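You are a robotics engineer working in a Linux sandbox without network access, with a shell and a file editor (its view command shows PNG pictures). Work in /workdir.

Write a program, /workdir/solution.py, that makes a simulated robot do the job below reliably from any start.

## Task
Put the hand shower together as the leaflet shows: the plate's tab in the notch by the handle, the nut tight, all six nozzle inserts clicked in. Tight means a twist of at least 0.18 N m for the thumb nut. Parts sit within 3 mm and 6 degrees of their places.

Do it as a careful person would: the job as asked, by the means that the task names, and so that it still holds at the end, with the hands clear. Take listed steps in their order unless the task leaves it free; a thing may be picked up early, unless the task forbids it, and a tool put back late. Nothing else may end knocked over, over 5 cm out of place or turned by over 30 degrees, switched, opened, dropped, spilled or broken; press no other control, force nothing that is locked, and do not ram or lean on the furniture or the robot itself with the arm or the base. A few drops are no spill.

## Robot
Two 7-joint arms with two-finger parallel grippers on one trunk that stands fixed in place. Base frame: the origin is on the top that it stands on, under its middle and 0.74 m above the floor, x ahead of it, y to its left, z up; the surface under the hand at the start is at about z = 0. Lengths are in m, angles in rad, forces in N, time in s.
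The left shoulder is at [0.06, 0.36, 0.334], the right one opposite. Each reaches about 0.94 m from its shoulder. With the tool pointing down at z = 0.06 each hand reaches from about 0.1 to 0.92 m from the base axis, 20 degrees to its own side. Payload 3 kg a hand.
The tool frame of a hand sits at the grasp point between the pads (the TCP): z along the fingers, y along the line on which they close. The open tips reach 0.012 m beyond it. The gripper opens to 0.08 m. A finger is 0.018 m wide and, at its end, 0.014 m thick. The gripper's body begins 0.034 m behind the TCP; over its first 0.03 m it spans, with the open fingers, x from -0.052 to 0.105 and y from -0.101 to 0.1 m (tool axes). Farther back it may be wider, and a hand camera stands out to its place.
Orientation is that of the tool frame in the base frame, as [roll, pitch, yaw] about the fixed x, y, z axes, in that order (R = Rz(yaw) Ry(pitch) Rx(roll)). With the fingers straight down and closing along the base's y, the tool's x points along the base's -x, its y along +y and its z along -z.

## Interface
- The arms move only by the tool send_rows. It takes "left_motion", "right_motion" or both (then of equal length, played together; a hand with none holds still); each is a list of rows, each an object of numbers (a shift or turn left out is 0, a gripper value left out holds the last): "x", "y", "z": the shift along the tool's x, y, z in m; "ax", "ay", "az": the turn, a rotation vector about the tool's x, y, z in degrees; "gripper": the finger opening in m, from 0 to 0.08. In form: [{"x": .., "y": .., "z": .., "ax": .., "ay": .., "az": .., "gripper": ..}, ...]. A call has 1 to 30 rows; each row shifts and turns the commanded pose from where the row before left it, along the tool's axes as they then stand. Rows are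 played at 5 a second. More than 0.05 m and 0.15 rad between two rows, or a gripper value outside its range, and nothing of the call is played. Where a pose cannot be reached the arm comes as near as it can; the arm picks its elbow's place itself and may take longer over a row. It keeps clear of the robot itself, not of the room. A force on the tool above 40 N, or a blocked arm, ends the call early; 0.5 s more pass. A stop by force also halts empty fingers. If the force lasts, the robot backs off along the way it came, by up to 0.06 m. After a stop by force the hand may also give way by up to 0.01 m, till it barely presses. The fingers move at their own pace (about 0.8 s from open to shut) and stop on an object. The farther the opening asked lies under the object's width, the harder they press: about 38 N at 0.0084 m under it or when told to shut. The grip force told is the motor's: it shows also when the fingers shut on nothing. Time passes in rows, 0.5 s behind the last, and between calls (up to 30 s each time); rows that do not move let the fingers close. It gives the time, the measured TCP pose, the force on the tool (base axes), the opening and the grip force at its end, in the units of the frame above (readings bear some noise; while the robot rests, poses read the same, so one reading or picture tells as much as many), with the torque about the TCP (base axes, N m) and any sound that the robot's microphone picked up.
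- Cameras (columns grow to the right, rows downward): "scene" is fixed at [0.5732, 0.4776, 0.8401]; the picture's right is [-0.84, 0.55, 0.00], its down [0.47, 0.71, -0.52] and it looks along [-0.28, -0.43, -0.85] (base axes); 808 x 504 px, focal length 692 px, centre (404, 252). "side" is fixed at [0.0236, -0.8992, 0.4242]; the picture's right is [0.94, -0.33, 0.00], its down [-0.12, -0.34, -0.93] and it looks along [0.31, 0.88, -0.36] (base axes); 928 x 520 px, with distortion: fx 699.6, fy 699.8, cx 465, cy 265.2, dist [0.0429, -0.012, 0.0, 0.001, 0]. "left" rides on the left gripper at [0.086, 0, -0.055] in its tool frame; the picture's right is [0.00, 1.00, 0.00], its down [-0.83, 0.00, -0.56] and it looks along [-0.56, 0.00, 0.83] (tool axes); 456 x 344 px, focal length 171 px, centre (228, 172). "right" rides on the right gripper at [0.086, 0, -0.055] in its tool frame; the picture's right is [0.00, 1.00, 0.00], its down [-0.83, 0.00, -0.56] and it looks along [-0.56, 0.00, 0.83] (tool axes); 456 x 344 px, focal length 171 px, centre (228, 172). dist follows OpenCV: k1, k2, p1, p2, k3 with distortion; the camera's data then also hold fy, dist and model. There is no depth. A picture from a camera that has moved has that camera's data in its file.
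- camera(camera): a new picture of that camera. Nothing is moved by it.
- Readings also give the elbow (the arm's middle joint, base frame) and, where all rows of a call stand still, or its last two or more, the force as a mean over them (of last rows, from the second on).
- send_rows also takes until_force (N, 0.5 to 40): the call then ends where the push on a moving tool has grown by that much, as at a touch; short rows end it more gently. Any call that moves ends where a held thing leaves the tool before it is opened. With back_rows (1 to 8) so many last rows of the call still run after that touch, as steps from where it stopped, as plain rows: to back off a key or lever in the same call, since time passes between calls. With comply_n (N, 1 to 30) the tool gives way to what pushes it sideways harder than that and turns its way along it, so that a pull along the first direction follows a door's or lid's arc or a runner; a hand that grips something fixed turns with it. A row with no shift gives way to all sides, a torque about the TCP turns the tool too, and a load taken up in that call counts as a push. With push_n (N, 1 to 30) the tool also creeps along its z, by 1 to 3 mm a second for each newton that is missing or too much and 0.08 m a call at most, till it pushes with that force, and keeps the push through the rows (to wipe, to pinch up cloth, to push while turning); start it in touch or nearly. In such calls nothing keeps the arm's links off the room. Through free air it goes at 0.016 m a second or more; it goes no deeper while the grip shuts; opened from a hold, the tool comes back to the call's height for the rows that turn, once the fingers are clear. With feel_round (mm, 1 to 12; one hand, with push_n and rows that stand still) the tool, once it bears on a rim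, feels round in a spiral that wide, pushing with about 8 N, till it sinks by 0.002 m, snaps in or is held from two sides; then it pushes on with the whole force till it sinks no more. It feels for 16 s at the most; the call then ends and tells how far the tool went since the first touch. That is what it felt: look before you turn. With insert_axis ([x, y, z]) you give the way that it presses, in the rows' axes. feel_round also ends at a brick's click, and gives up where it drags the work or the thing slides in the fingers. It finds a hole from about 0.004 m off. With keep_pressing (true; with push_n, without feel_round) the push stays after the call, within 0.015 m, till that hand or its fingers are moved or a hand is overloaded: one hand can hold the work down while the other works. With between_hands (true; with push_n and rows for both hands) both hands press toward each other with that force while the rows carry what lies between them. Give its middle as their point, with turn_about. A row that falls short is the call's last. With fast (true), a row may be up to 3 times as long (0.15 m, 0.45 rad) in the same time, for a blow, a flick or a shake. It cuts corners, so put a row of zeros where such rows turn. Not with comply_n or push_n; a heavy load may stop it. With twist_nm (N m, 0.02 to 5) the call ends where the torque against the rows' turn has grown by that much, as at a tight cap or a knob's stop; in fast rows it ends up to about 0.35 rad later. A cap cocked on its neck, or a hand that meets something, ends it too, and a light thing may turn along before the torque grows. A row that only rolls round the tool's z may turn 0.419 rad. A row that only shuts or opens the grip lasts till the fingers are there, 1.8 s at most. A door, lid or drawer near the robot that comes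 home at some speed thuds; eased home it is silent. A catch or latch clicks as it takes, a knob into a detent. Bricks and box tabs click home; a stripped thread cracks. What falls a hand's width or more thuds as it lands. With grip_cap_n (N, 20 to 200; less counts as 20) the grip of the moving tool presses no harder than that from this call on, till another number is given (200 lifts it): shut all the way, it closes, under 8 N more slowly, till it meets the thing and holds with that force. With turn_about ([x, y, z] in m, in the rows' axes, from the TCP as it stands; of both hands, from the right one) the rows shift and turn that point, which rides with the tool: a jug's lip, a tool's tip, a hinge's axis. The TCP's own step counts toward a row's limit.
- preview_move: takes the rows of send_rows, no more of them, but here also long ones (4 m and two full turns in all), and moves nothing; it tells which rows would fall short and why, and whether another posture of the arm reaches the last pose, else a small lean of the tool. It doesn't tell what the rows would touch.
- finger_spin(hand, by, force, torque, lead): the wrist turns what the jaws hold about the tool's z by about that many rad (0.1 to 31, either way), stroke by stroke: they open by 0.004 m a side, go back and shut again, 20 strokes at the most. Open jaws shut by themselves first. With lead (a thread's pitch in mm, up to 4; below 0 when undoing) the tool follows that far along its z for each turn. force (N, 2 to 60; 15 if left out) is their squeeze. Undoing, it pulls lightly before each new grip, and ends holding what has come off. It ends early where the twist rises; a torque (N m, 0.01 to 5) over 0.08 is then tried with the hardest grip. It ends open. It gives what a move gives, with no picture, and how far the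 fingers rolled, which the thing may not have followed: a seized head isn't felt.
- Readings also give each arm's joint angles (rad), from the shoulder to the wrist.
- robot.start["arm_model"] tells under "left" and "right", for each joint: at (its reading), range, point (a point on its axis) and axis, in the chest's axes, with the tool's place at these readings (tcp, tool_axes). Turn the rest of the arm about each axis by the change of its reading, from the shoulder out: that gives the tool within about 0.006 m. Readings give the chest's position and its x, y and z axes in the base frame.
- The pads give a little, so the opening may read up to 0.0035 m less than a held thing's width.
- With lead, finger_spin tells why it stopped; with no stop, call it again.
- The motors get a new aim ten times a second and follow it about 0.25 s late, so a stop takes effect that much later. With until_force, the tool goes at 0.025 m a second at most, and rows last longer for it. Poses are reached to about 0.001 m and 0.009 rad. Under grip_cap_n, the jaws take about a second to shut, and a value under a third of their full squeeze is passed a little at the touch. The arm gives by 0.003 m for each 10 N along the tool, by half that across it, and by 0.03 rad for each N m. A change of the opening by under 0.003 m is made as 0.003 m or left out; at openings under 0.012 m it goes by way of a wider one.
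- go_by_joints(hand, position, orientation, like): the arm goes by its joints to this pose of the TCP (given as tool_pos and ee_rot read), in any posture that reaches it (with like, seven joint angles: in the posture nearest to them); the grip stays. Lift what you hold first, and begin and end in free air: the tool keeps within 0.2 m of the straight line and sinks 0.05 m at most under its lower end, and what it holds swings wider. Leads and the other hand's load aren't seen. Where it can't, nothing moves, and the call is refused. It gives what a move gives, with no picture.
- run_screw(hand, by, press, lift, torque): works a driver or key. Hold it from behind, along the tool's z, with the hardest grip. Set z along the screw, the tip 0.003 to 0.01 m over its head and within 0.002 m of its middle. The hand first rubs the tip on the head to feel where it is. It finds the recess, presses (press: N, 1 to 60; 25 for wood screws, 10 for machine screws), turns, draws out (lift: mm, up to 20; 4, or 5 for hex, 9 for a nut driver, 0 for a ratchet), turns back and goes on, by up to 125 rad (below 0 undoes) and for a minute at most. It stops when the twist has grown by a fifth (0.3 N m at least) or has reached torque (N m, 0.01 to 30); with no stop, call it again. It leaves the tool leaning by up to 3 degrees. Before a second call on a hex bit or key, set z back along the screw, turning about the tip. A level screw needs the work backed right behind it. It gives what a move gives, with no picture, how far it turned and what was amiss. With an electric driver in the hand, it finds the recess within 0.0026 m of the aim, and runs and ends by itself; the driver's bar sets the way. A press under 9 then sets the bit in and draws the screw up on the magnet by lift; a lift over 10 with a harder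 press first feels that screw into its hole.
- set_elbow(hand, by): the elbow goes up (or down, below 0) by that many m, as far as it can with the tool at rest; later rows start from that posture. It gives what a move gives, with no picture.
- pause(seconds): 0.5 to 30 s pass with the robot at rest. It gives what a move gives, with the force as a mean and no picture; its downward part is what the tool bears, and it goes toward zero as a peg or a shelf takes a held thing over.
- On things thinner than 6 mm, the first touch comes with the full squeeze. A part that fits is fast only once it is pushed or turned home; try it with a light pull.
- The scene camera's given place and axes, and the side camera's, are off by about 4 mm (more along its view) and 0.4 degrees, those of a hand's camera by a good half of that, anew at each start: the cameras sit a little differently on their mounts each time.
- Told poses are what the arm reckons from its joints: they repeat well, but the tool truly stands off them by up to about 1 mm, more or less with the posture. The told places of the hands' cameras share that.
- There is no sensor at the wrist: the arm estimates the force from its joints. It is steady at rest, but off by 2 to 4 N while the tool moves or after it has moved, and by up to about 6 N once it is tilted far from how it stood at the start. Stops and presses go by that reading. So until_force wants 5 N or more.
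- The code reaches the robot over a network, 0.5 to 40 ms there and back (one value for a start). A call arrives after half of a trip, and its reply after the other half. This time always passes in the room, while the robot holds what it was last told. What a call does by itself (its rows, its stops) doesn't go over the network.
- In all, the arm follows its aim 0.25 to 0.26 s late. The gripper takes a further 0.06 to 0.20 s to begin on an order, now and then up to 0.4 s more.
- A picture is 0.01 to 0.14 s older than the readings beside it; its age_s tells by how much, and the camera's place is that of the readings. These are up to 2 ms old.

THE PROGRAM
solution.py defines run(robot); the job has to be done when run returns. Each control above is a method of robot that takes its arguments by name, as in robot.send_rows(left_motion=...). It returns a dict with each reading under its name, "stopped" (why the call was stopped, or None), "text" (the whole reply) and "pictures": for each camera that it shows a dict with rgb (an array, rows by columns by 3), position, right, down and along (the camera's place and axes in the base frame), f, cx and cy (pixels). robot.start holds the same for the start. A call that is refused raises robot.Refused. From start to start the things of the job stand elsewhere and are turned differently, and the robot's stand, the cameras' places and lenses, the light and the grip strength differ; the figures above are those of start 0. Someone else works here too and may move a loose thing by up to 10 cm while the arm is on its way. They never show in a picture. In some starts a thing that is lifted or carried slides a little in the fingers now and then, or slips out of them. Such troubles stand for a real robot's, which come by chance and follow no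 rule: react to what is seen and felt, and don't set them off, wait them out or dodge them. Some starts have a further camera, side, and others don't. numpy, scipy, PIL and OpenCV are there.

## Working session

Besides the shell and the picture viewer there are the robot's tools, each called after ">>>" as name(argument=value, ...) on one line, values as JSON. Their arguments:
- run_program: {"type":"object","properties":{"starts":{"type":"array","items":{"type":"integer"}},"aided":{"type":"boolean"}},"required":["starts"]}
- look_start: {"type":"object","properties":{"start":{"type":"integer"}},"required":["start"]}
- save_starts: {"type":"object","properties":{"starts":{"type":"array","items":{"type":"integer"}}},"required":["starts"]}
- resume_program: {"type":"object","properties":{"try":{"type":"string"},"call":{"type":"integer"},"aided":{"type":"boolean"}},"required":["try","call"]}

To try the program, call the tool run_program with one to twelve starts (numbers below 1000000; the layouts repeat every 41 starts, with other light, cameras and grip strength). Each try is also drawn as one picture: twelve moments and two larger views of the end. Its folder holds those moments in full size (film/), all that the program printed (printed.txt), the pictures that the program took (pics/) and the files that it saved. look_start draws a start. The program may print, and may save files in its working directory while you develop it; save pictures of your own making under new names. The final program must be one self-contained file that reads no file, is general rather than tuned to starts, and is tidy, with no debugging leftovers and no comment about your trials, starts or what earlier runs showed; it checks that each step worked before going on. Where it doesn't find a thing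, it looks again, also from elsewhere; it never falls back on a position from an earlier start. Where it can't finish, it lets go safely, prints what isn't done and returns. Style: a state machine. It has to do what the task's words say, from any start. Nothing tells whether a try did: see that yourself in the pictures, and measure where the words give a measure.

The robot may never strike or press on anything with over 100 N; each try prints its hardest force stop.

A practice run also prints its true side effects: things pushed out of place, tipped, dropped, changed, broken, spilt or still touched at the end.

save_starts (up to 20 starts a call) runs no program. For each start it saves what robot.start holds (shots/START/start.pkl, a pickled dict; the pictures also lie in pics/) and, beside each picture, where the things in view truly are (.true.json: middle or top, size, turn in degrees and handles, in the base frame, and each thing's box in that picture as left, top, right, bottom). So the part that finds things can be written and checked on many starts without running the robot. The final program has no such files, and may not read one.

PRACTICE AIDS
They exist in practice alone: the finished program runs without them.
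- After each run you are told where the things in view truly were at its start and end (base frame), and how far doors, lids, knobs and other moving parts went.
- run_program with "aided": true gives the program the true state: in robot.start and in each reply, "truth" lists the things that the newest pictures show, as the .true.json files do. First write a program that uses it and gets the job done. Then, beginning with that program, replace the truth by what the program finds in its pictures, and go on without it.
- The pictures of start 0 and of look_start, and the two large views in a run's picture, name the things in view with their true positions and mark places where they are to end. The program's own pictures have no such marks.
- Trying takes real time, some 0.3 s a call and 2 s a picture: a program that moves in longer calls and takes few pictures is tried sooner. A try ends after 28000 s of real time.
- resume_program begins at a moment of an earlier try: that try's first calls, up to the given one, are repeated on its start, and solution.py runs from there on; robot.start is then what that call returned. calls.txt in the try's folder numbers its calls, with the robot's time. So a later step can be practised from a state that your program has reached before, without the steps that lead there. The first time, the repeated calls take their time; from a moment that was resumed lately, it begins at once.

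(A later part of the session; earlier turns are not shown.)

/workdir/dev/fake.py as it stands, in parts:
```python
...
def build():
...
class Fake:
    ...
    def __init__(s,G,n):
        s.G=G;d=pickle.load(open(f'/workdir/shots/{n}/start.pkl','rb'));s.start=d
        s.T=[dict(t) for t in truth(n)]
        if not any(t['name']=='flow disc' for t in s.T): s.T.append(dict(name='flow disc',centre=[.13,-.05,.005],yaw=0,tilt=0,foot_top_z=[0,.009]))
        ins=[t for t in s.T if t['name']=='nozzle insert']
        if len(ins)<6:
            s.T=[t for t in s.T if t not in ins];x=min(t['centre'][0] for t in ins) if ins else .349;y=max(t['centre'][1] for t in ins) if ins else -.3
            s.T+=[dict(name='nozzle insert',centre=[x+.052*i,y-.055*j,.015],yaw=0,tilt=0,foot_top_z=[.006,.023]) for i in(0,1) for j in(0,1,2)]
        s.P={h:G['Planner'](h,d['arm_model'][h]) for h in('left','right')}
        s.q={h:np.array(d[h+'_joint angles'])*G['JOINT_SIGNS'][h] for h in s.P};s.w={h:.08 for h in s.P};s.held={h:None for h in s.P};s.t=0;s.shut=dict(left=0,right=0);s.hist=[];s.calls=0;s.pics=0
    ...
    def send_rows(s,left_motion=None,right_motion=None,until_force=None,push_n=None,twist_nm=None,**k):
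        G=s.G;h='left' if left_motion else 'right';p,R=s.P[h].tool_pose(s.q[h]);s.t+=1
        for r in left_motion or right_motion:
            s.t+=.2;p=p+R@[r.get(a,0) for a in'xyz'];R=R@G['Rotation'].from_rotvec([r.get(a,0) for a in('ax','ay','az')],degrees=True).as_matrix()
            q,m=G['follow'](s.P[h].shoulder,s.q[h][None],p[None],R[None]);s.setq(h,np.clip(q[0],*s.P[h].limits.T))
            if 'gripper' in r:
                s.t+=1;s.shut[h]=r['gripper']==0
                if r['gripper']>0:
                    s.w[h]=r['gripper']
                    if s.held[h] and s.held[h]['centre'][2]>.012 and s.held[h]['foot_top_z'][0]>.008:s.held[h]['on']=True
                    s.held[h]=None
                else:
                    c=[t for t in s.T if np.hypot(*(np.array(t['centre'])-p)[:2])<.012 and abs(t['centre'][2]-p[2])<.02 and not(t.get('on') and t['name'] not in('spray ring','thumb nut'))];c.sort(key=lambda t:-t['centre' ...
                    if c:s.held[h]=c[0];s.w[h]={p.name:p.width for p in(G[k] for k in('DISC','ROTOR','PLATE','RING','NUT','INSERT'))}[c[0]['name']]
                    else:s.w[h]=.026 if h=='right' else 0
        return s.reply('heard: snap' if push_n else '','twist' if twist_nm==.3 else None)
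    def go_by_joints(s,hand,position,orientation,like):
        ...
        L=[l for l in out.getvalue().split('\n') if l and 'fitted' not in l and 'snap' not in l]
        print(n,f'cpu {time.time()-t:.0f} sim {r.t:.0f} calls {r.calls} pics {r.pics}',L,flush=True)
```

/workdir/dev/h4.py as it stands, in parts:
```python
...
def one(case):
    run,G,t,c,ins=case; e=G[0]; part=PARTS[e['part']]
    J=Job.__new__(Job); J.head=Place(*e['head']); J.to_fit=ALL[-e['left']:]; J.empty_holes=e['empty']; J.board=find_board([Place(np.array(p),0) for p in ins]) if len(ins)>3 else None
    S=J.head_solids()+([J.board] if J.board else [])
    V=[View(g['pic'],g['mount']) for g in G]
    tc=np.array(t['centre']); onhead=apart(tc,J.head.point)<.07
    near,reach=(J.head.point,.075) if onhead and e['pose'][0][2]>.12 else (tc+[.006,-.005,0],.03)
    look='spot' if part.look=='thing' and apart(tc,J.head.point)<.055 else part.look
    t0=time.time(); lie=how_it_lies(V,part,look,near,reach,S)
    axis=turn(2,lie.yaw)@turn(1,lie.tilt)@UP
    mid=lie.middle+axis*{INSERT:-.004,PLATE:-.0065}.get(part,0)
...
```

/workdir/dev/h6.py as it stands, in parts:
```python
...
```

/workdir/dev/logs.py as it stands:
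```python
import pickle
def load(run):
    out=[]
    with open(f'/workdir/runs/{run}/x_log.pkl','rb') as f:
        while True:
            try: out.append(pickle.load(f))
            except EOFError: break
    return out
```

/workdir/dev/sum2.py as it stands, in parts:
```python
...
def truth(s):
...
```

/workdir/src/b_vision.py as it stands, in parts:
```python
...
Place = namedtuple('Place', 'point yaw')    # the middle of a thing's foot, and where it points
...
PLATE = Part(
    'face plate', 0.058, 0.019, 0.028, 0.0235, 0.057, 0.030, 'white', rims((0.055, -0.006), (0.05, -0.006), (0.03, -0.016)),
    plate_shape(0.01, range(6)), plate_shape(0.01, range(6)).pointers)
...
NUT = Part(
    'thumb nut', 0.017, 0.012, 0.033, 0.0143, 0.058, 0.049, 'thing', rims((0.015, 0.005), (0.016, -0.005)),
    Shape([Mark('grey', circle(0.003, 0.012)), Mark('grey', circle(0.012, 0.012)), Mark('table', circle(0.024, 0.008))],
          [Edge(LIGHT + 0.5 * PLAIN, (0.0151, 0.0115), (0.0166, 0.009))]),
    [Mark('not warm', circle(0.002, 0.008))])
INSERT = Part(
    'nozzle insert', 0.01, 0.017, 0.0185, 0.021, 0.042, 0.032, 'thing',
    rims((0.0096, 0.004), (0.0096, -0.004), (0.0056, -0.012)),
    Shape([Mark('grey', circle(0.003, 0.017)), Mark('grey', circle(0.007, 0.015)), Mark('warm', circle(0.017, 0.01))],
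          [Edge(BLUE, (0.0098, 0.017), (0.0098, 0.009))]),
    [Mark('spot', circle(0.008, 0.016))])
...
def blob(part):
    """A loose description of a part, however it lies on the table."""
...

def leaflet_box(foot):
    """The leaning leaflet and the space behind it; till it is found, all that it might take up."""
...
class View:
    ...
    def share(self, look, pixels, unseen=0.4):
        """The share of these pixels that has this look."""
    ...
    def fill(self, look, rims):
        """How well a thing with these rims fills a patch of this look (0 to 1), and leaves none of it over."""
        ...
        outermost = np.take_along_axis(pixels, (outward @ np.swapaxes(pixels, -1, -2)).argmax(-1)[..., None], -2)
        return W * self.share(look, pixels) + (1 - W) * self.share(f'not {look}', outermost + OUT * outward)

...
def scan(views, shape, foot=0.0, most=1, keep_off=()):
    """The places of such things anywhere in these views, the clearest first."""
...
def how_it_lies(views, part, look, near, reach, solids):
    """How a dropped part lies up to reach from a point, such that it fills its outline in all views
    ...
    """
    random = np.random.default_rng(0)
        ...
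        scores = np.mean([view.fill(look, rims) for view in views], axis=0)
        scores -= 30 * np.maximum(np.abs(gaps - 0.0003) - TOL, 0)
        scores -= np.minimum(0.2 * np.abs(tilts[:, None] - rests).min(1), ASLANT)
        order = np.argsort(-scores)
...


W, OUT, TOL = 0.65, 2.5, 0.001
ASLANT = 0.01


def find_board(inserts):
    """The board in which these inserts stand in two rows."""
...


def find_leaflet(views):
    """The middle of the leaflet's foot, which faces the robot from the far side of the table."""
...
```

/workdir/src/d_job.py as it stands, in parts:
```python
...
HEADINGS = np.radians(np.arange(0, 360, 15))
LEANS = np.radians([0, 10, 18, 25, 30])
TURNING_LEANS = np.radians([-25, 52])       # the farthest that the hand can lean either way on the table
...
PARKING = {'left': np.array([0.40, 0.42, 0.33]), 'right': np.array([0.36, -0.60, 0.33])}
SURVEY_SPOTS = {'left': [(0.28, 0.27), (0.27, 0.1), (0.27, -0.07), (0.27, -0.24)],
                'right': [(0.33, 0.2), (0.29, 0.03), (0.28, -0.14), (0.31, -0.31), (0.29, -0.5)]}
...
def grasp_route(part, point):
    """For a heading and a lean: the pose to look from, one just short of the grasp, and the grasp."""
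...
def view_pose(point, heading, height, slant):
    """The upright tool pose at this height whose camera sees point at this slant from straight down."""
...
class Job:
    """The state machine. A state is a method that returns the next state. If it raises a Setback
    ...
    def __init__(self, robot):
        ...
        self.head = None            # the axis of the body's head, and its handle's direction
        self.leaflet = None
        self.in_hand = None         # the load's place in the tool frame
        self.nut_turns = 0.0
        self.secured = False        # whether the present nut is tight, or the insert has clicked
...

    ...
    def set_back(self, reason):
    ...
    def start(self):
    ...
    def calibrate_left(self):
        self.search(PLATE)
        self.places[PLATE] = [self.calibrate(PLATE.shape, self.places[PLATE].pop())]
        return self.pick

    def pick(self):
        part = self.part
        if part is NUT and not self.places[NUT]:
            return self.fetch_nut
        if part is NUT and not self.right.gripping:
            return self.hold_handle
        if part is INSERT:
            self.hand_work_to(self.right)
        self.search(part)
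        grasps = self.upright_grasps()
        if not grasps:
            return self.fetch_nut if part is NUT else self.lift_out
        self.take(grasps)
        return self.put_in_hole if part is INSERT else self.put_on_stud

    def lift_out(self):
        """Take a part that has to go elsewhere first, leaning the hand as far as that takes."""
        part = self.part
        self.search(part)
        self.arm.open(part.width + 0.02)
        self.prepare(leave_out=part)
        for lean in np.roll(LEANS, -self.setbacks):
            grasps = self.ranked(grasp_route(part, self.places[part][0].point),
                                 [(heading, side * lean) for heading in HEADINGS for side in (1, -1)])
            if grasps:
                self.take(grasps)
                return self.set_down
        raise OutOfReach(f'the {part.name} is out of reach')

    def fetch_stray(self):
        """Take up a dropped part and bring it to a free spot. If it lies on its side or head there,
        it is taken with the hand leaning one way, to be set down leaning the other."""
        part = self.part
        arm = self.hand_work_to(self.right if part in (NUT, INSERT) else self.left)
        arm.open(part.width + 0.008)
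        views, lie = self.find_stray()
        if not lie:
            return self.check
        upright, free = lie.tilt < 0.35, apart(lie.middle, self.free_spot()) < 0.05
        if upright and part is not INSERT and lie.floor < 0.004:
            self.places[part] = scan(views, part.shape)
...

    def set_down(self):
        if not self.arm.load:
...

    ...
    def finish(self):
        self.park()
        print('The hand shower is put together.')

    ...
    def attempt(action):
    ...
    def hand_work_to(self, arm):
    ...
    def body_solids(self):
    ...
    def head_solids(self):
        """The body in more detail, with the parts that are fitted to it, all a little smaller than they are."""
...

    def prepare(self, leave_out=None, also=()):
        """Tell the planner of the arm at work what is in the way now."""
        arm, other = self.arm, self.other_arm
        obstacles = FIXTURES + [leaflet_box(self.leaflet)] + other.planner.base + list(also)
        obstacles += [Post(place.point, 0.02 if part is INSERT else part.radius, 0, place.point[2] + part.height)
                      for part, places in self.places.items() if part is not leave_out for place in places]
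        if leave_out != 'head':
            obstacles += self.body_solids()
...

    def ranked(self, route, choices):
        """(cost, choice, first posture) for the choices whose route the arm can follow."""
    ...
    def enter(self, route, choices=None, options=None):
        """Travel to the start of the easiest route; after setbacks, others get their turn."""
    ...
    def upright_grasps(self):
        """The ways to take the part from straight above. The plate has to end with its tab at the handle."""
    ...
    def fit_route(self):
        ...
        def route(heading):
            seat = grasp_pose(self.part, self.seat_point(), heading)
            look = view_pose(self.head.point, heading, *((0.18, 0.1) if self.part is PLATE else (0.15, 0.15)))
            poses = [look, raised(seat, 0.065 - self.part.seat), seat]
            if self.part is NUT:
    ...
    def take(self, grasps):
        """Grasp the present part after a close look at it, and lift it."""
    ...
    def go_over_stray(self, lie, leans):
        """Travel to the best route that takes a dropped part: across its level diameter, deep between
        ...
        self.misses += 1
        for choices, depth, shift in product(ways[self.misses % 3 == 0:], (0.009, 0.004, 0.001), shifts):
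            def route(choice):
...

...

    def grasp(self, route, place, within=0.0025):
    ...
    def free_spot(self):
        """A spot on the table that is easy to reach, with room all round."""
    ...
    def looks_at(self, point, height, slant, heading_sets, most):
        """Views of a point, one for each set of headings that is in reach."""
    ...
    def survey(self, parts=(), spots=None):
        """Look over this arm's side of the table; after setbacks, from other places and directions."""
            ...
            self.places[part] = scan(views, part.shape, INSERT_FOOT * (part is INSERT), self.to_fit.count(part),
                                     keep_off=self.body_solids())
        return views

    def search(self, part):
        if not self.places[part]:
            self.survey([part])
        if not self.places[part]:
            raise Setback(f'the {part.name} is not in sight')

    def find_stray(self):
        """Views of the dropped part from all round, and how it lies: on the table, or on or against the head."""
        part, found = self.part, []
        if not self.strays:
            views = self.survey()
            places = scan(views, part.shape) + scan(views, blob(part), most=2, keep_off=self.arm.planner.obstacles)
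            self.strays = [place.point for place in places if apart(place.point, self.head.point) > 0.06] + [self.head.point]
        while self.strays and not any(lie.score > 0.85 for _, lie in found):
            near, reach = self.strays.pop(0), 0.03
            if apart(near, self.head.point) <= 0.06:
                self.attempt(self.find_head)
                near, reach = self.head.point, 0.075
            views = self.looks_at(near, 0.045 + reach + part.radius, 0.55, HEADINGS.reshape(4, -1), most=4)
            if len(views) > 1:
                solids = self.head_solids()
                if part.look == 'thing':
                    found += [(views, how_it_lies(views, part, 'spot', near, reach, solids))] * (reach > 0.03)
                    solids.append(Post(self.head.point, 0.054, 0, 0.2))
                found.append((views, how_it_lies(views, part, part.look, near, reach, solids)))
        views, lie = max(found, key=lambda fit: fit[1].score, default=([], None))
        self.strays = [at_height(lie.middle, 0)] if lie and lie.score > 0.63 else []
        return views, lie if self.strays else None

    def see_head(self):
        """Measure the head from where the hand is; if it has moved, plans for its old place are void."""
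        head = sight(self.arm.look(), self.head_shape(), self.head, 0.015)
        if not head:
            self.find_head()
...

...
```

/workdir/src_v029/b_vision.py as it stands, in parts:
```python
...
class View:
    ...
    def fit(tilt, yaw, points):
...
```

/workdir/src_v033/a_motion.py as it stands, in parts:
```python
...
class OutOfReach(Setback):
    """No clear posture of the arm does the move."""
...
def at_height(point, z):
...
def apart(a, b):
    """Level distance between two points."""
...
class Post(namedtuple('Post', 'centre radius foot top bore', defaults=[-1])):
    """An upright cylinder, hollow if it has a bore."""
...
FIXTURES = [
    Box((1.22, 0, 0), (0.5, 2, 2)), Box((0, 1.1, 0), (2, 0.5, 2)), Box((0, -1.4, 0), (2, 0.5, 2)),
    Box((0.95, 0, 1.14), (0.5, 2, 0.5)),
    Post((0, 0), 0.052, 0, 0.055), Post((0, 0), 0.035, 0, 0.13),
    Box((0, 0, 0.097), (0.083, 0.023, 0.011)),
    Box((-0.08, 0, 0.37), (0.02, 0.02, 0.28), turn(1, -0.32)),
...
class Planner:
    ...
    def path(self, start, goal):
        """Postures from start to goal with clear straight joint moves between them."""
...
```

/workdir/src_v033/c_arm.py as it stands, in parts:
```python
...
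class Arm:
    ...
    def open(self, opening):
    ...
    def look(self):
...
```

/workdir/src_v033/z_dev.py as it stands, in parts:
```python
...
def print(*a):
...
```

```bash
cd /workdir; sed -i 's/W, OUT, TOL = 0.65, 2.5, 0.001/W, OUT, TOL = 0.55, 1.3, 0.0007/; s/ASLANT = 0.01/ASLANT = 0.035/' src/b_vision.py; python dev/h6.py "[(W,OUT,TOL,ASLANT)]"; python dev/h4.py '03[012]*' | cut -c1-120
```

```text
0.55 1.3 0.0007 0.035 36 bad [(23, 90, 60.0)] score 0.85 0.92
030_start12  14+4 flow disc     head   92 z   5 tilt   0 | 0.89 tilt   0 floor  1.1 off [-0.1  0.2 -0.1] 2s
030_start12  24+4 flow disc     head   29 z  28 tilt 153 | 0.83 tilt  31 floor 10.8 off [-2.  -0.6  0.2] 2s
030_start12  28+4 flow disc     head   21 z  39 tilt  90 | 0.80 tilt  90 floor 11.6 off [ 0.1 -0.3  0.9] 2s
030_start12  36+4 flow disc     head   28 z  39 tilt  90 | 0.76 tilt  90 floor 13.0 off [ -7.6 -13.4  -0.5] 2s
030_start12  40+4 flow disc     head   19 z  39 tilt  90 | 0.71 tilt  88 floor 11.8 off [ 0.3 -0.2  0.6] 2s
030_start12  57+4 flow disc     head   31 z  39 tilt  90 | 0.76 tilt  67 floor 14.9 off [-3.1  3.1 -1.9] 2s
030_start12  61+2 flow disc     head   26 z  39 tilt  90 | 0.89 tilt  60 floor 13.8 off [-1.1  4.6  0.2] 2s
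030_start20  20+4 flow disc     head  101 z   5 tilt   0 | 0.90 tilt   0 floor  1.1 off [ 0.7  0.4 -0.1] 2s
030_start20  30+4 flow disc     head   65 z  26 tilt  65 | 0.84 tilt  65 floor -0.4 off [-0.   0.1  0.7] 2s
030_start20  34+4 flow disc     head  437 z   5 tilt   0 | 0.90 tilt   0 floor  1.1 off [-0.2  0.3 -0.1] 2s
030_start20  45+4 flow disc     head   29 z  28 tilt  27 | 0.84 tilt  26 floor 12.5 off [1.  1.  0.5] 2s
030_start20  49+4 flow disc     head   22 z  39 tilt  90 | 0.81 tilt  87 floor 12.0 off [2.2 0.4 0.3] 2s
030_start20 106+4 flow disc     head   40 z  39 tilt  90 | 0.72 tilt  90 floor 16.5 off [-2.3 -3.5 -4. ] 2s
030_start20 137+4 flow disc     head   31 z  39 tilt  90 | 0.79 tilt  90 floor 12.3 off [1.7 1.  0.2] 2s
031_start12  12+4 flow disc     head   64 z  26 tilt  67 | 0.85 tilt  67 floor -0.4 off [-0.4 -0.9  0.4] 2s
031_start12  16+4 flow disc     head  430 z   5 tilt   0 | 0.92 tilt   0 floor  1.0 off [-1. -0. -0.] 2s
031_start12  25+4 flow disc     head  344 z   5 tilt   0 | 0.92 tilt   0 floor  1.0 off [-0.4 -0.1 -0. ] 2s
031_start12  36+4 flow disc     head   29 z  28 tilt 153 | 0.84 tilt  31 floor 10.7 off [-1.  -0.   0.3] 2s
031_start12  41+3 flow disc     head   43 z  39 tilt 104 | 0.84 tilt  82 floor 11.0 off [-2.2 -0.5  1.2] 2s
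031_start12  53+4 flow disc     head  454 z  27 tilt  90 | 0.84 tilt  90 floor  0.8 off [-0.5  0.1 -0.3] 2s
031_start12  57+3 flow disc     head  450 z   5 tilt 180 | 0.92 tilt   0 floor  1.1 off [-0.3  0.2 -0.1] 2s
031_start12  74+3 rotor         head  451 z   6 tilt   0 | 0.94 tilt   2 floor  1.1 off [-0.9 -0.5 -1.1] 2s
031_start12  83+4 rotor         head   82 z   6 tilt   0 | 0.88 tilt   0 floor  1.0 off [-0.2  0.6 -0.5] 2s
031_start12  93+3 rotor         head   39 z  27 tilt 114 | 0.84 tilt  90 floor 12.0 off [-1.6  1.   1.6] 2s
031_start12  99+4 rotor         head   37 z  26 tilt  90 | 0.80 tilt  90 floor 12.5 off [-1.8  0.8  0.1] 2s
031_start12 118+4 rotor         head  435 z  26 tilt  90 | 0.64 tilt  90 floor  0.8 off [ 5.2  6.8 11.8] 2s
031_start12 122+4 rotor         head  374 z  26 tilt  90 | 0.63 tilt  90 floor  0.7 off [-2.4  8.5 11.9] 2s
031_start20  14+4 flow disc     head   78 z  21 tilt 137 | 0.83 tilt  40 floor  0.4 off [0.7 0.9 0.6] 2s
031_start20  18+4 flow disc     head  433 z   5 tilt 180 | 0.92 tilt   0 floor  1.1 off [ 0.1 -0.1 -0.1] 2s
031_start20  27+4 flow disc     head   97 z   5 tilt 180 | 0.91 tilt   0 floor  1.0 off [ 0.2  0.6 -0. ] 2s
031_start20  38+4 flow disc     head   49 z  39 tilt 180 | 0.87 tilt   0 floor 35.1 off [ 0.6  0.8 -0.1] 2s
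031_start20  42+4 flow disc     head  431 z   5 tilt 180 | 0.91 tilt   0 floor  1.1 off [ 0.1 -0.2 -0.1] 2s
031_start20  65+4 rotor         head   38 z  23 tilt 158 | 0.83 tilt  76 floor 10.7 off [ 0.3 -0.8 -2. ] 2s
031_start20  95+4 rotor         head   37 z  23 tilt 158 | 0.83 tilt  74 floor 10.9 off [ 1.5  0.1 -2.3] 2s
032_start12  13+4 flow disc     head   28 z  28 tilt 153 | 0.85 tilt  31 floor 10.6 off [-1.7  0.5  0.4] 2s
032_start12  18+4 flow disc     head   29 z  28 tilt 153 | 0.82 tilt  31 floor 10.6 off [-1.5  0.5  0.3] 2s
032_start12  23+3 flow disc     head   42 z  39 tilt 104 | 0.83 tilt  78 floor 12.4 off [-1.  -1.4 -0.1] 2s
032_start12  31+4 flow disc     head   42 z  39 tilt  90 | 0.81 tilt  87 floor 12.3 off [-0.5  0.6  0.1] 2s
032_start12  41+4 flow disc     head   42 z  39 tilt  90 | 0.77 tilt  90 floor 13.2 off [-0.7 -1.7 -0.7] 2s
032_start12  49+3 flow disc     head   41 z  39 tilt  90 | 0.82 tilt  90 floor 12.2 off [-0.3 -1.1  0.3] 2s
032_start12  57+3 flow disc     head   41 z  39 tilt  90 | 0.84 tilt  90 floor 13.0 off [-0.6 -1.1 -0.5] 2s
032_start12  61+2 flow disc     head   41 z  39 tilt  90 | 0.84 tilt  83 floor 10.7 off [1.  0.8 1.5] 1s
032_start12  75+3 flow disc     head   41 z  39 tilt  90 | 0.66 tilt  90 floor 11.5 off [ 0.9 -1.   1. ] 2s
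032_start20  15+4 flow disc     head   30 z  28 tilt 153 | 0.87 tilt  30 floor 11.7 off [ 0.5  0.4 -0.2] 2s
032_start20  20+4 flow disc     head   41 z  39 tilt  89 | 0.76 tilt  89 floor 10.7 off [0.1 0.8 1.7] 2s
032_start20  30+4 flow disc     head   40 z  39 tilt  90 | 0.78 tilt  90 floor 14.2 off [ 1.8  1.7 -1.7] 2s
032_start20  50+4 flow disc     head   40 z  39 tilt  90 | 0.75 tilt  90 floor 14.1 off [ 1.7  0.4 -1.6] 2s
032_start20  64+4 flow disc     head  394 z  27 tilt  90 | 0.92 tilt  90 floor  0.8 off [-0.2  0.6 -0.3] 2s
032_start20  72+4 flow disc     head  395 z   5 tilt 180 | 0.92 tilt   0 floor  1.3 off [ 0.4 -0.4 -0.3] 2s
032_start20  82+4 flow disc     head   30 z  28 tilt  26 | 0.84 tilt  31 floor 11.1 off [ 0.4  1.4 -0.1] 2s
032_start20  87+4 flow disc     head   42 z  39 tilt  90 | 0.77 tilt  90 floor 13.2 off [-0.3 -0.1 -0.7] 2s
032_start20  91+4 flow disc     head  394 z  27 tilt  90 | 0.91 tilt  90 floor  0.7 off [ 0.5 -0.1 -0.2] 2s
032_start20  95+4 flow disc     head  386 z  27 tilt  90 | 0.94 tilt  90 floor  0.9 off [-0.2  0.8 -0.4] 2s
032_start20  99+4 flow disc     head  389 z   5 tilt 180 | 0.91 tilt   0 floor  1.1 off [ 0.4  0.2 -0.1] 2s
032_start20 121+4 rotor         head   38 z  23 tilt  23 | 0.85 tilt  90 floor 11.2 off [-1.2 -0.1 -1.6] 2s
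```

```bash
cd /workdir; python - <<'E'
p='src/b_vision.py'; s=open(p).read()
s=s.replace("return W * self.share(look, pixels) + (1 - W) * self.share(f'not {look}', outermost + OUT * outward)","return 0.55 * self.share(look, pixels) + 0.45 * self.share(f'not {look}', outermost + 1.3 * outward)")
s=s.replace("- TOL, 0)","- 0.0007, 0)").replace(".min(1), ASLANT)",".min(1), 0.035)")
a=s.index("W, OUT, TOL ="); b=s.index("def find_board")
s=s[:a]+s[b:]
open(p,'w').write(s)

p='src/d_job.py'; s=open(p).read()
def rep(a,b):
    global s
    assert s.count(a)==1,(s.count(a),a)
    s=s.replace(a,b)
def between(a,b,new):
    global s
    i=s.index(a); j=s.index(b,i); s=s[:i]+new+s[j:]
rep("        self.leaflet = None\n","        self.leaflet = None\n        self.boards = []            # the inserts' board, once it is found\n")
between("    def pick(self):","    def set_down(self):",'''    def pick(self):
        part = self.part
        if part is NUT and not self.places[NUT]:
            return self.fetch_nut
        if part is NUT and not self.right.gripping:
            return self.hold_handle
        self.hand_work_to(self.right if part is INSERT else self.left)
        if not self.search(part):
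            return self.fetch_stray
        grasps = self.upright_grasps()
        if not grasps:
            return self.fetch_nut if part is NUT else self.lift_out
        self.take(grasps)
        return self.put_in_hole if part is INSERT else self.put_on_stud

    def lift_out(self):
        """Take a part that has to go elsewhere first, with the hand and the lean that reach it."""
        part = self.part
        if not self.search(part):
            return self.fetch_stray
        for arm in (self.arm, self.other_arm):
            self.hand_work_to(arm).open(part.width + 0.02)
            self.prepare(leave_out=part)
            for lean in np.roll(LEANS, -self.setbacks):
                grasps = self.ranked(grasp_route(part, self.places[part][0].point), product(HEADINGS, (lean, -lean)))
                if grasps:
                    self.take(grasps)
                    return self.set_down
        raise OutOfReach(f'the {part.name} is out of reach')

    def fetch_stray(self):
        """Take up a dropped part and bring it to a free spot. If it lies on its side or head there,
        it is taken with the hand leaning one way, to be set down leaning the other."""
        part = self.part
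        self.hand_work_to(self.right if part in (NUT, INSERT) else self.left).open(part.width + 0.008)
        views, lie = self.find_stray()
        if not lie:
            return self.check
        place, free = Place(at_height(lie.middle, 0), 0.0), apart(lie.middle, self.free_spot()) < 0.05
        if lie.tilt < 0.2 and lie.floor < 0.004 and part is INSERT:
            route = grasp_route(part, place.point)
            grasps = self.ranked(route, product(HEADINGS, [0.0]))
            if grasps:
                self.grasp(route(self.enter(route, options=grasps)), place)
                return self.put_in_hole
        elif lie.tilt < 0.2 and lie.floor < 0.004:
            self.places[part] = scan(views, part.shape)
            if self.places[part]:
                return self.pick
        leans = TURNING_LEANS if free and part is not PLATE else np.array([-1, 1]) * min(lie.tilt, 0.5) * (part is PLATE)
        self.grasp(self.go_over_stray(lie, leans), place, within=0.01)
        self.set_back(f'the {part.name} lay tilted by {np.degrees(lie.tilt):.0f} degrees')
        turned = free and abs(self.in_hand.lean) > 0.1
        self.in_hand = self.in_hand._replace(lean=turned * (TURNING_LEANS.sum() - self.in_hand.lean))
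        return self.set_down_stray

''')
rep('''        self.search(PLATE)
        self.places[PLATE] = [self.calibrate''','''        if not self.search(PLATE):
            return self.survey_table
        self.places[PLATE] = [self.calibrate''')
between("    def search(self, part):","    def see_head(self):",'''    def search(self, part):
        """Whether the part's place is known, after a new survey if need be."""
        if not self.places[part]:
            self.survey([part])
        if not self.places[part]:
            self.set_back(f'the {part.name} is not in sight')
        return bool(self.places[part])

    def find_stray(self):
        """Views of the dropped part from all round, and how it lies: on the table, the board or the head."""
        part, found = self.part, []
        if not self.strays:
            views = self.survey()
            known = [obstacle for obstacle in self.arm.planner.obstacles if obstacle is not self.board]
            places = scan(views, blob(part), most=3, keep_off=known)
            self.strays = [place.point for place in places if apart(place.point, self.head.point) > 0.06] + [self.head.point]
        while self.strays and not any(lie.score > 0.8 for _, lie in found):
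            near, reach = self.strays.pop(0), 0.03
            if apart(near, self.head.point) <= 0.06:
                self.attempt(self.find_head)
                near, reach = self.head.point, 0.075
            views = self.looks_at(near, 0.045 + reach + part.radius, 0.55, HEADINGS.reshape(4, -1)[:, :4], most=4)
            if len(views) > 1:
                solids = self.head_solids() + self.loose_solids()
                if part.look == 'thing' and reach > 0.03:
                    found.append((views, how_it_lies(views, part, 'spot', near, reach, solids)))
                    solids.append(Post(self.head.point, 0.054, 0, 0.2))
                found.append((views, how_it_lies(views, part, part.look, near, reach, solids)))
        views, lie = max(found, key=lambda fit: fit[1].score, default=([], None))
        self.strays = [at_height(lie.middle, 0)] if lie and lie.score > 0.68 else []
        return views, lie if self.strays else None

''')
rep("self.boards = []            # the inserts' board, once it is found","self.board = None           # in which the inserts stand")
rep('''                                     keep_off=self.body_solids())
''','''                                     keep_off=self.body_solids())
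        if len(self.places[INSERT]) >= 5:
            self.board = find_board(self.places[INSERT])
''')
rep('''        obstacles = FIXTURES + [leaflet_box(self.leaflet)] + other.planner.base + list(also)
        obstacles += [Post(place.point, 0.02 if part is INSERT else part.radius, 0, place.point[2] + part.height)
                      for part, places in self.places.items() if part is not leave_out for place in places]
''','''        obstacles = FIXTURES + [leaflet_box(self.leaflet)] + other.planner.base + self.loose_solids(leave_out) + list(also)
''')
rep('''    def prepare(self, leave_out''','''    def loose_solids(self, leave_out=None):
        """The parts that wait their turn, and the inserts' board."""
        solids = [Post(place.point, part.radius, 0, place.point[2] + part.height)
                  for part, places in self.places.items() if part is not leave_out for place in places]
        return solids + [self.board] if self.board and leave_out is not INSERT else solids

    def prepare(self, leave_out''')
rep("for choices, depth, shift in product(ways[self.misses % 3 == 0:], (0.009, 0.004, 0.001), shifts):","for choices, shift, depth in product(ways[self.misses % 3 == 0:], shifts, (0.009, 0.004, 0.001)):")
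open(p,'w').write(s)
E
sed -i 's/J.head_solids()+(\[J.board\] if J.board else \[\])/J.head_solids()+([J.board] if J.board else [])/' dev/h4.py
sed -i "s/return s.reply('heard: snap' if push_n else ''/return s.reply('heard: snap' if until_force==22 else ''/" dev/fake.py
cat > dev/h7.py <<'E'
import sys;sys.path.insert(0,'/workdir/dev')
from sum2 import truth
import numpy as np
np.set_printoptions(precision=3,suppress=True)
D={}
for n in range(41):
    for t in truth(n): D.setdefault(t['name'],[]).append(t['centre'][:2])
for k,v in D.items(): v=np.array(v);print(k,len(v),v.min(0),v.max(0))
E
python dev/h7.py; (OMP_NUM_THREADS=1 python dev/fake.py $(seq 0 20) > /tmp/fa.txt 2>&1 &  OMP_NUM_THREADS=1 python dev/fake.py $(seq 21 40) > /tmp/fb.txt 2>&1; wait); cat /tmp/fa.txt /tmp/fb.txt | sed "s/'The hand shower is put together.'/OK/" | cut -c1-250
```

```text
shower body 41 [ 0.19  -0.334] [ 0.307 -0.091]
flow disc 40 [ 0.069 -0.178] [0.405 0.144]
rotor 41 [ 0.077 -0.118] [0.325 0.231]
face plate 41 [ 0.298 -0.092] [0.444 0.177]
spray ring 41 [0.115 0.015] [0.396 0.31 ]
nozzle insert 246 [ 0.299 -0.535] [ 0.451 -0.225]
thumb nut 41 [ 0.063 -0.567] [ 0.317 -0.306]
leaflet 41 [ 0.536 -0.292] [0.62  0.049]
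0 cpu 8 sim 529 calls 242 pics 49 ['the nozzle insert is not in its place', 'Traceback (most recent call last):', '  File "/workdir/dev/fake.py", line 62, in <module>', "    try:G['run'](r)", '        ~~~~~~~~^^^', '  File "sol", line 1501, in run', 
1 cpu 7 sim 493 calls 225 pics 49 ['the nozzle insert is not in its place', 'Traceback (most recent call last):', '  File "/workdir/dev/fake.py", line 62, in <module>', "    try:G['run'](r)", '        ~~~~~~~~^^^', '  File "sol", line 1501, in run', 
2 cpu 7 sim 526 calls 239 pics 49 ['the nozzle insert is not in its place', 'Traceback (most recent call last):', '  File "/workdir/dev/fake.py", line 62, in <module>', "    try:G['run'](r)", '        ~~~~~~~~^^^', '  File "sol", line 1501, in run', 
3 cpu 7 sim 497 calls 226 pics 49 ['the nozzle insert is not in its place', 'Traceback (most recent call last):', '  File "/workdir/dev/fake.py", line 62, in <module>', "    try:G['run'](r)", '        ~~~~~~~~^^^', '  File "sol", line 1501, in run', 
4 cpu 7 sim 504 calls 228 pics 48 ['the nozzle insert is not in its place', 'Traceback (most recent call last):', '  File "/workdir/dev/fake.py", line 62, in <module>', "    try:G['run'](r)", '        ~~~~~~~~^^^', '  File "sol", line 1501, in run', 
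5 cpu 9 sim 533 calls 243 pics 50 ['the nozzle insert is not in its place', 'Traceback (most recent call last):', '  File "/workdir/dev/fake.py", line 62, in <module>', "    try:G['run'](r)", '        ~~~~~~~~^^^', '  File "sol", line 1501, in run', 
6 cpu 7 sim 511 calls 234 pics 49 ['the nozzle insert is not in its place', 'Traceback (most recent call last):', '  File "/workdir/dev/fake.py", line 62, in <module>', "    try:G['run'](r)", '        ~~~~~~~~^^^', '  File "sol", line 1501, in run', 
7 cpu 7 sim 510 calls 231 pics 49 ['the nozzle insert is not in its place', 'Traceback (most recent call last):', '  File "/workdir/dev/fake.py", line 62, in <module>', "    try:G['run'](r)", '        ~~~~~~~~^^^', '  File "sol", line 1501, in run', 
8 cpu 7 sim 497 calls 227 pics 49 ['the nozzle insert is not in its place', 'Traceback (most recent call last):', '  File "/workdir/dev/fake.py", line 62, in <module>', "    try:G['run'](r)", '        ~~~~~~~~^^^', '  File "sol", line 1501, in run', 
9 cpu 8 sim 540 calls 247 pics 50 ['the nozzle insert is not in its place', 'Traceback (most recent call last):', '  File "/workdir/dev/fake.py", line 62, in <module>', "    try:G['run'](r)", '        ~~~~~~~~^^^', '  File "sol", line 1501, in run', 
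10 cpu 7 sim 531 calls 242 pics 50 ['the nozzle insert is not in its place', 'Traceback (most recent call last):', '  File "/workdir/dev/fake.py", line 62, in <module>', "    try:G['run'](r)", '        ~~~~~~~~^^^', '  File "sol", line 1501, in run',
11 cpu 7 sim 509 calls 231 pics 49 ['the nozzle insert is not in its place', 'Traceback (most recent call last):', '  File "/workdir/dev/fake.py", line 62, in <module>', "    try:G['run'](r)", '        ~~~~~~~~^^^', '  File "sol", line 1501, in run',
12 cpu 6 sim 508 calls 231 pics 49 ['the nozzle insert is not in its place', 'Traceback (most recent call last):', '  File "/workdir/dev/fake.py", line 62, in <module>', "    try:G['run'](r)", '        ~~~~~~~~^^^', '  File "sol", line 1501, in run',
13 cpu 11 sim 556 calls 256 pics 51 ['the nozzle insert is not in its place', 'Traceback (most recent call last):', '  File "/workdir/dev/fake.py", line 62, in <module>', "    try:G['run'](r)", '        ~~~~~~~~^^^', '  File "sol", line 1501, in run'
14 cpu 8 sim 536 calls 247 pics 50 ['the nozzle insert is not in its place', 'Traceback (most recent call last):', '  File "/workdir/dev/fake.py", line 62, in <module>', "    try:G['run'](r)", '        ~~~~~~~~^^^', '  File "sol", line 1501, in run',
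15 cpu 6 sim 511 calls 233 pics 49 ['the nozzle insert is not in its place', 'Traceback (most recent call last):', '  File "/workdir/dev/fake.py", line 62, in <module>', "    try:G['run'](r)", '        ~~~~~~~~^^^', '  File "sol", line 1501, in run',
16 cpu 6 sim 509 calls 232 pics 48 ['the nozzle insert is not in its place', 'Traceback (most recent call last):', '  File "/workdir/dev/fake.py", line 62, in <module>', "    try:G['run'](r)", '        ~~~~~~~~^^^', '  File "sol", line 1501, in run',
17 cpu 6 sim 515 calls 234 pics 49 ['the nozzle insert is not in its place', 'Traceback (most recent call last):', '  File "/workdir/dev/fake.py", line 62, in <module>', "    try:G['run'](r)", '        ~~~~~~~~^^^', '  File "sol", line 1501, in run',
18 cpu 6 sim 513 calls 233 pics 49 ['the nozzle insert is not in its place', 'Traceback (most recent call last):', '  File "/workdir/dev/fake.py", line 62, in <module>', "    try:G['run'](r)", '        ~~~~~~~~^^^', '  File "sol", line 1501, in run',
19 cpu 8 sim 536 calls 245 pics 50 ['the nozzle insert is not in its place', 'Traceback (most recent call last):', '  File "/workdir/dev/fake.py", line 62, in <module>', "    try:G['run'](r)", '        ~~~~~~~~^^^', '  File "sol", line 1501, in run',
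20 cpu 7 sim 531 calls 244 pics 50 ['the nozzle insert is not in its place', 'Traceback (most recent call last):', '  File "/workdir/dev/fake.py", line 62, in <module>', "    try:G['run'](r)", '        ~~~~~~~~^^^', '  File "sol", line 1501, in run',
21 cpu 7 sim 518 calls 236 pics 49 ['the nozzle insert is not in its place', 'Traceback (most recent call last):', '  File "/workdir/dev/fake.py", line 62, in <module>', "    try:G['run'](r)", '        ~~~~~~~~^^^', '  File "sol", line 1501, in run',
22 cpu 7 sim 502 calls 228 pics 48 ['the nozzle insert is not in its place', 'Traceback (most recent call last):', '  File "/workdir/dev/fake.py", line 62, in <module>', "    try:G['run'](r)", '        ~~~~~~~~^^^', '  File "sol", line 1501, in run',
23 cpu 7 sim 512 calls 233 pics 49 ['the nozzle insert is not in its place', 'Traceback (most recent call last):', '  File "/workdir/dev/fake.py", line 62, in <module>', "    try:G['run'](r)", '        ~~~~~~~~^^^', '  File "sol", line 1501, in run',
24 cpu 9 sim 528 calls 243 pics 50 ['the nozzle insert is not in its place', 'Traceback (most recent call last):', '  File "/workdir/dev/fake.py", line 62, in <module>', "    try:G['run'](r)", '        ~~~~~~~~^^^', '  File "sol", line 1501, in run',
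25 cpu 6 sim 508 calls 232 pics 49 ['the nozzle insert is not in its place', 'Traceback (most recent call last):', '  File "/workdir/dev/fake.py", line 62, in <module>', "    try:G['run'](r)", '        ~~~~~~~~^^^', '  File "sol", line 1501, in run',
26 cpu 7 sim 520 calls 237 pics 49 ['the nozzle insert is not in its place', 'Traceback (most recent call last):', '  File "/workdir/dev/fake.py", line 62, in <module>', "    try:G['run'](r)", '        ~~~~~~~~^^^', '  File "sol", line 1501, in run',
27 cpu 7 sim 504 calls 230 pics 49 ['the nozzle insert is not in its place', 'Traceback (most recent call last):', '  File "/workdir/dev/fake.py", line 62, in <module>', "    try:G['run'](r)", '        ~~~~~~~~^^^', '  File "sol", line 1501, in run',
28 cpu 7 sim 521 calls 236 pics 49 ['the nozzle insert is not in its place', 'Traceback (most recent call last):', '  File "/workdir/dev/fake.py", line 62, in <module>', "    try:G['run'](r)", '        ~~~~~~~~^^^', '  File "sol", line 1501, in run',
29 cpu 7 sim 529 calls 240 pics 49 ['the nozzle insert is not in its place', 'Traceback (most recent call last):', '  File "/workdir/dev/fake.py", line 62, in <module>', "    try:G['run'](r)", '        ~~~~~~~~^^^', '  File "sol", line 1501, in run',
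30 cpu 8 sim 542 calls 248 pics 50 ['the nozzle insert is not in its place', 'Traceback (most recent call last):', '  File "/workdir/dev/fake.py", line 62, in <module>', "    try:G['run'](r)", '        ~~~~~~~~^^^', '  File "sol", line 1501, in run',
31 cpu 7 sim 502 calls 230 pics 49 ['the nozzle insert is not in its place', 'Traceback (most recent call last):', '  File "/workdir/dev/fake.py", line 62, in <module>', "    try:G['run'](r)", '        ~~~~~~~~^^^', '  File "sol", line 1501, in run',
32 cpu 8 sim 532 calls 244 pics 50 ['the nozzle insert is not in its place', 'Traceback (most recent call last):', '  File "/workdir/dev/fake.py", line 62, in <module>', "    try:G['run'](r)", '        ~~~~~~~~^^^', '  File "sol", line 1501, in run',
33 cpu 6 sim 504 calls 230 pics 49 ['the nozzle insert is not in its place', 'Traceback (most recent call last):', '  File "/workdir/dev/fake.py", line 62, in <module>', "    try:G['run'](r)", '        ~~~~~~~~^^^', '  File "sol", line 1501, in run',
34 cpu 7 sim 509 calls 231 pics 48 ['the nozzle insert is not in its place', 'Traceback (most recent call last):', '  File "/workdir/dev/fake.py", line 62, in <module>', "    try:G['run'](r)", '        ~~~~~~~~^^^', '  File "sol", line 1501, in run',
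35 cpu 7 sim 542 calls 248 pics 50 ['the nozzle insert is not in its place', 'Traceback (most recent call last):', '  File "/workdir/dev/fake.py", line 62, in <module>', "    try:G['run'](r)", '        ~~~~~~~~^^^', '  File "sol", line 1501, in run',
36 cpu 6 sim 507 calls 230 pics 48 ['the nozzle insert is not in its place', 'Traceback (most recent call last):', '  File "/workdir/dev/fake.py", line 62, in <module>', "    try:G['run'](r)", '        ~~~~~~~~^^^', '  File "sol", line 1501, in run',
37 cpu 8 sim 535 calls 245 pics 50 ['the nozzle insert is not in its place', 'Traceback (most recent call last):', '  File "/workdir/dev/fake.py", line 62, in <module>', "    try:G['run'](r)", '        ~~~~~~~~^^^', '  File "sol", line 1501, in run',
38 cpu 8 sim 540 calls 247 pics 50 ['the nozzle insert is not in its place', 'Traceback (most recent call last):', '  File "/workdir/dev/fake.py", line 62, in <module>', "    try:G['run'](r)", '        ~~~~~~~~^^^', '  File "sol", line 1501, in run',
39 cpu 8 sim 528 calls 242 pics 50 ['the nozzle insert is not in its place', 'Traceback (most recent call last):', '  File "/workdir/dev/fake.py", line 62, in <module>', "    try:G['run'](r)", '        ~~~~~~~~^^^', '  File "sol", line 1501, in run',
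40 cpu 8 sim 531 calls 243 pics 50 ['the nozzle insert is not in its place', 'Traceback (most recent call last):', '  File "/workdir/dev/fake.py", line 62, in <module>', "    try:G['run'](r)", '        ~~~~~~~~^^^', '  File "sol", line 1501, in run',
```

```bash
cd /workdir; python - <<'E'
p='dev/fake.py'; s=open(p).read()
s=s.replace("        for r in left_motion or right_motion:\n","        for r in [] if until_force==22 else left_motion or right_motion:\n")
s=s.replace("        s.P={h:G['Planner']","""        if n0>40:
            rng=np.random.default_rng(n0);RAD={'flow disc':.027,'rotor':.014,'face plate':.056,'spray ring':.02,'thumb nut':.017,'shower body':.13,'nozzle insert':.04}
            for t in s.T:
                if t['name'] in('nozzle insert','leaflet'):continue
                for k in range(50):
                    a=rng.uniform(0,6.3);c=np.array(t['centre'])+rng.uniform(.03,.1)*np.array([np.cos(a),np.sin(a),0])
                    lf=[u for u in s.T if u['name']=='leaflet'][0]
                    if all(np.hypot(*(c-u['centre'])[:2])>RAD[t['name']]+RAD[u['name']]+.02 for u in s.T if u is not t and u['name'] in RAD) and c[0]>.08 and c[0]+min(RAD[t['name']],.056)<lf['centre'][0]-.12 and min(np.hypot(c[0]-.06,abs(c[1])-.36)-.11,np.hypot(c[0],c[1])-.06)>min(RAD[t['name']],.07):
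                        t['centre']=c;break
        s.P={h:G['Planner']""")
s=s.replace("        s.G=G;d=pickle","        n0,n=n,n%41;s.G=G;d=pickle")
s=s.replace("""        print(n,f'cpu {time.time()-t:.0f} sim {r.t:.0f} calls {r.calls} pics {r.pics}',L,flush=True)""","""        if L==['The hand shower is put together.']: print(n,end=' ',flush=True);continue
        print('\\n',n,f'cpu {time.time()-t:.0f} sim {r.t:.0f}',len(L),[l[:70] for l in dict.fromkeys(L)][-4:],[(t['name'][-5:],np.round(t['centre'][:2],2).tolist()) for t in r.T if not t.get('on') and t['name'][-3:] not in('ert','let')][:3] if 'put together' not in L[-1] else '',flush=True)""")
open(p,'w').write(s)
E
cat > dev/fk.sh <<'E'
cd /workdir; A=$(seq $1 2 $2); B=$(seq $(($1+1)) 2 $2)
(OMP_NUM_THREADS=1 python dev/fake.py $A > /tmp/fa.txt 2>&1 &  OMP_NUM_THREADS=1 python dev/fake.py $B > /tmp/fb.txt 2>&1; wait); cat /tmp/fa.txt /tmp/fb.txt | cut -c1-330
E
bash dev/fk.sh 0 100
```

```text
0 2 4 6 8 10 12 14 16 18 20 22 24 26 28 30 32 34 36 38 40 42 44 46 48 50 52 54 56 58 60 62 64 66 
 68 cpu 2 sim 142 17 ['put_on_stud: the left arm finds no way there', 'Not done: face plate, spray ring, thumb nut, nozzle insert, nozzle ins'] [(' body', [0.12, -0.14]), ('plate', [0.34, 0.19]), (' ring', [0.25, 0.34])]
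70 72 74 76 78 80 
 82 cpu 3 sim 54 17 ['put_on_stud: the left arm finds no way there', 'Not done: flow disc, rotor, face plate, spray ring, thumb nut, nozzle '] [(' body', [0.14, -0.1]), (' disc', [0.42, 0.27]), ('rotor', [0.15, 0.25])]
84 86 88 90 92 94 96 98 100 1 3 5 7 9 11 13 15 17 19 21 23 25 27 29 31 33 35 37 39 
 41 cpu 3 sim 60 17 ['put_on_stud: the left arm finds no way there', 'Not done: flow disc, rotor, face plate, spray ring, thumb nut, nozzle '] [(' body', [0.12, -0.1]), (' disc', [0.4, 0.19]), ('rotor', [0.09, 0.12])]
43 45 47 49 51 53 55 57 59 61 63 65 67 69 71 73 75 77 79 81 83 85 87 89 91 93 95 97 99 
```

```bash
cd /workdir; cat > dev/h8.py <<'E'
import sys;sys.path.insert(0,'/workdir/dev')
from fake import *
G=build();globals().update(G)
r=Fake(G,27);J=Job(r);J.start()
for known in (0,1):
  if known: J.leaflet=find_leaflet([J.arm.look()])
  for spot in [(0.28,0.27),(0.3,0.27),(0.32,.27),(0.34,.3),(.3,.22),(.36,.36),(.27,.1),(.27,-.07),(.27,-.24)]:
    J.prepare()
    o=J.ranked(lambda h:[view_pose(at_height(spot,0),h,.22,.4)],HEADINGS)
    print(known,spot,sorted(int(round(np.degrees(c))) for _,c,_ in o))
E
OMP_NUM_THREADS=1 python dev/h8.py; grep -c "looks_at', 'survey'" runs/033_start27/x_dev.txt; python - <<'E'
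import sys;sys.path.insert(0,'/workdir/dev')
import logs,numpy as np
for e in logs.load('033_start27'):
    if e['stack'][1]=='survey' and e['hand']=='left': print(e['n'],e['t'],e['pose'][0].round(2),np.round(e['pic']['position'],2))
E
```

```text
0 (0.28, 0.27) []
0 (0.3, 0.27) [0, 15, 270, 285, 330, 345]
0 (0.32, 0.27) [0, 15, 30, 45, 60, 75, 90, 105, 210, 225, 240, 255, 270, 285, 300, 315, 330, 345]
0 (0.34, 0.3) [0, 15, 30, 45, 60, 75, 90, 105, 135, 195, 210, 225, 240, 255, 270, 285, 300, 330, 345]
0 (0.3, 0.22) [0, 15, 30, 45, 60, 75, 90, 210, 225, 240, 255, 270, 285, 315, 330, 345]
0 (0.36, 0.36) [0, 15, 30, 45, 60, 75, 90, 105, 120, 135, 150, 165, 180, 195, 210, 225, 240, 255, 270, 285, 300, 315, 330, 345]
0 (0.27, 0.1) [0, 15, 30, 45, 60, 75, 90, 105, 120, 135, 150, 165, 180, 195, 210, 225, 240, 255, 270, 285, 300, 315, 330, 345]
0 (0.27, -0.07) [0, 15, 30, 45, 60, 75, 90, 105, 120, 135, 150, 165, 180, 195, 210, 225, 240, 255, 270, 285, 300, 315, 330, 345]
0 (0.27, -0.24) [0, 15, 30, 45, 60, 75, 90, 105, 150, 165, 180, 225, 240, 255, 300, 315, 330, 345]
1 (0.28, 0.27) []
1 (0.3, 0.27) [0, 15, 270, 285, 330, 345]
1 (0.32, 0.27) [0, 15, 30, 45, 60, 75, 90, 105, 210, 225, 240, 255, 270, 285, 300, 315, 330, 345]
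1 (0.34, 0.3) [0, 15, 30, 45, 60, 75, 90, 105, 135, 195, 210, 225, 240, 255, 270, 285, 300, 330, 345]
1 (0.3, 0.22) [0, 15, 30, 45, 60, 75, 90, 210, 225, 240, 255, 270, 285, 315, 330, 345]
1 (0.36, 0.36) [0, 15, 30, 45, 60, 75, 90, 105, 120, 135, 150, 165, 180, 195, 210, 225, 240, 255, 270, 285, 300, 315, 330, 345]
1 (0.27, 0.1) [0, 15, 30, 45, 60, 75, 90, 105, 120, 135, 150, 165, 180, 195, 210, 225, 240, 255, 270, 285, 300, 315, 330, 345]
1 (0.27, -0.07) [0, 15, 30, 45, 60, 75, 90, 105, 120, 135, 150, 165, 180, 195, 210, 225, 240, 255, 270, 285, 300, 315, 330, 345]
1 (0.27, -0.24) [0, 15, 30, 45, 60, 75, 90, 105, 150, 165, 180, 225, 240, 255, 300, 315, 330, 345]
21
0 7.8 [0.26 0.12 0.22] [0.23 0.2  0.27]
1 9.4 [ 0.27 -0.05  0.22] [0.27 0.04 0.27]
2 11.1 [ 0.27 -0.22  0.22] [ 0.27 -0.13  0.27]
19 106.8 [0.27 0.12 0.22] [0.27 0.21 0.27]
20 108.5 [ 0.27 -0.05  0.22] [0.27 0.04 0.27]
21 110.2 [ 0.27 -0.22  0.22] [ 0.27 -0.13  0.27]
22 113.3 [0.26 0.14 0.22] [0.24 0.22 0.27]
23 115.1 [ 0.29 -0.04  0.22] [0.31 0.04 0.27]
24 116.9 [ 0.27 -0.21  0.22] [ 0.29 -0.13  0.27]
25 121.5 [0.33 0.3  0.22] [0.38 0.37 0.27]
26 124.3 [0.29 0.11 0.22] [0.34 0.04 0.27]
27 130.1 [ 0.26 -0.04  0.22] [0.27 0.05 0.27]
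28 134.8 [ 0.29 -0.26  0.22] [ 0.33 -0.34  0.27]
```

```bash
cd /workdir; sed -i "s/'left': \[(0.28, 0.27),/'left': [(0.33, 0.28),/" src/d_job.py
cat > dev/h8.py <<'E'
import sys;sys.path.insert(0,'/workdir/dev')
from fake import *
G=build();globals().update(G)
for n in (27,25,33,3):
  r=Fake(G,n);J=Job(r);J.start();J.leaflet=find_leaflet([J.arm.look()])
  for arm in (J.left,J.right):
    J.hand_work_to(arm);out=[]
    for spot in SURVEY_SPOTS[arm.hand]:
        J.prepare()
        f=lambda H:len(J.ranked(lambda h:[view_pose(at_height(spot,0),h,.22,.4)],H))
        out.append((f(np.pi/2+np.array([0,np.pi,.4,np.pi-.4])),f(HEADINGS)))
    print(n,arm.hand,out)
E
OMP_NUM_THREADS=1 python dev/h8.py
python - <<'E'
p='/workdir/src/d_job.py'; s=open(p).read()
a="""            look = view_pose(self.head.point, heading, *((0.18, 0.1) if self.part is PLATE else (0.15, 0.15)))
"""
b="""            height, slant = (0.18, 0.1) if self.part is PLATE else (0.15, 0.15)
            look = view_pose(self.head.point, heading, height + 0.02 * (self.setbacks % 4), slant)
"""
assert a in s
open('/tmp/d_try.py','w').write(s.replace(a,b))
E
cp src/d_job.py /tmp/d_keep.py; cp /tmp/d_try.py src/d_job.py; OMP_NUM_THREADS=1 python dev/fake.py 41 68 82; cp /tmp/d_keep.py src/d_job.py
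```

```text
27 left [(4, 19), (4, 24), (4, 24), (3, 18)]
27 right [(4, 24), (4, 24), (4, 24), (0, 10), (2, 15)]
25 left [(4, 19), (4, 24), (4, 24), (2, 17)]
25 right [(4, 24), (4, 24), (4, 24), (0, 10), (2, 15)]
33 left [(4, 19), (4, 24), (4, 24), (3, 19)]
33 right [(4, 24), (4, 24), (4, 24), (0, 10), (2, 15)]
3 left [(4, 19), (4, 24), (4, 24), (4, 24)]
3 right [(4, 24), (4, 24), (4, 24), (0, 10), (2, 15)]

 41 cpu 2 sim 63 17 ['put_on_stud: the left arm finds no way there', 'Not done: flow disc, rotor, face plate, spray ring, thumb nut, nozzle '] [(' body', [0.12, -0.1]), (' disc', [0.4, 0.19]), ('rotor', [0.09, 0.12])]

 68 cpu 6 sim 680 3 ['put_on_stud: the left arm finds no way there', 'The hand shower is put together.'] 

 82 cpu 2 sim 57 17 ['put_on_stud: the left arm finds no way there', 'Not done: flow disc, rotor, face plate, spray ring, thumb nut, nozzle '] [(' body', [0.14, -0.1]), (' disc', [0.42, 0.27]), ('rotor', [0.15, 0.25])]
```

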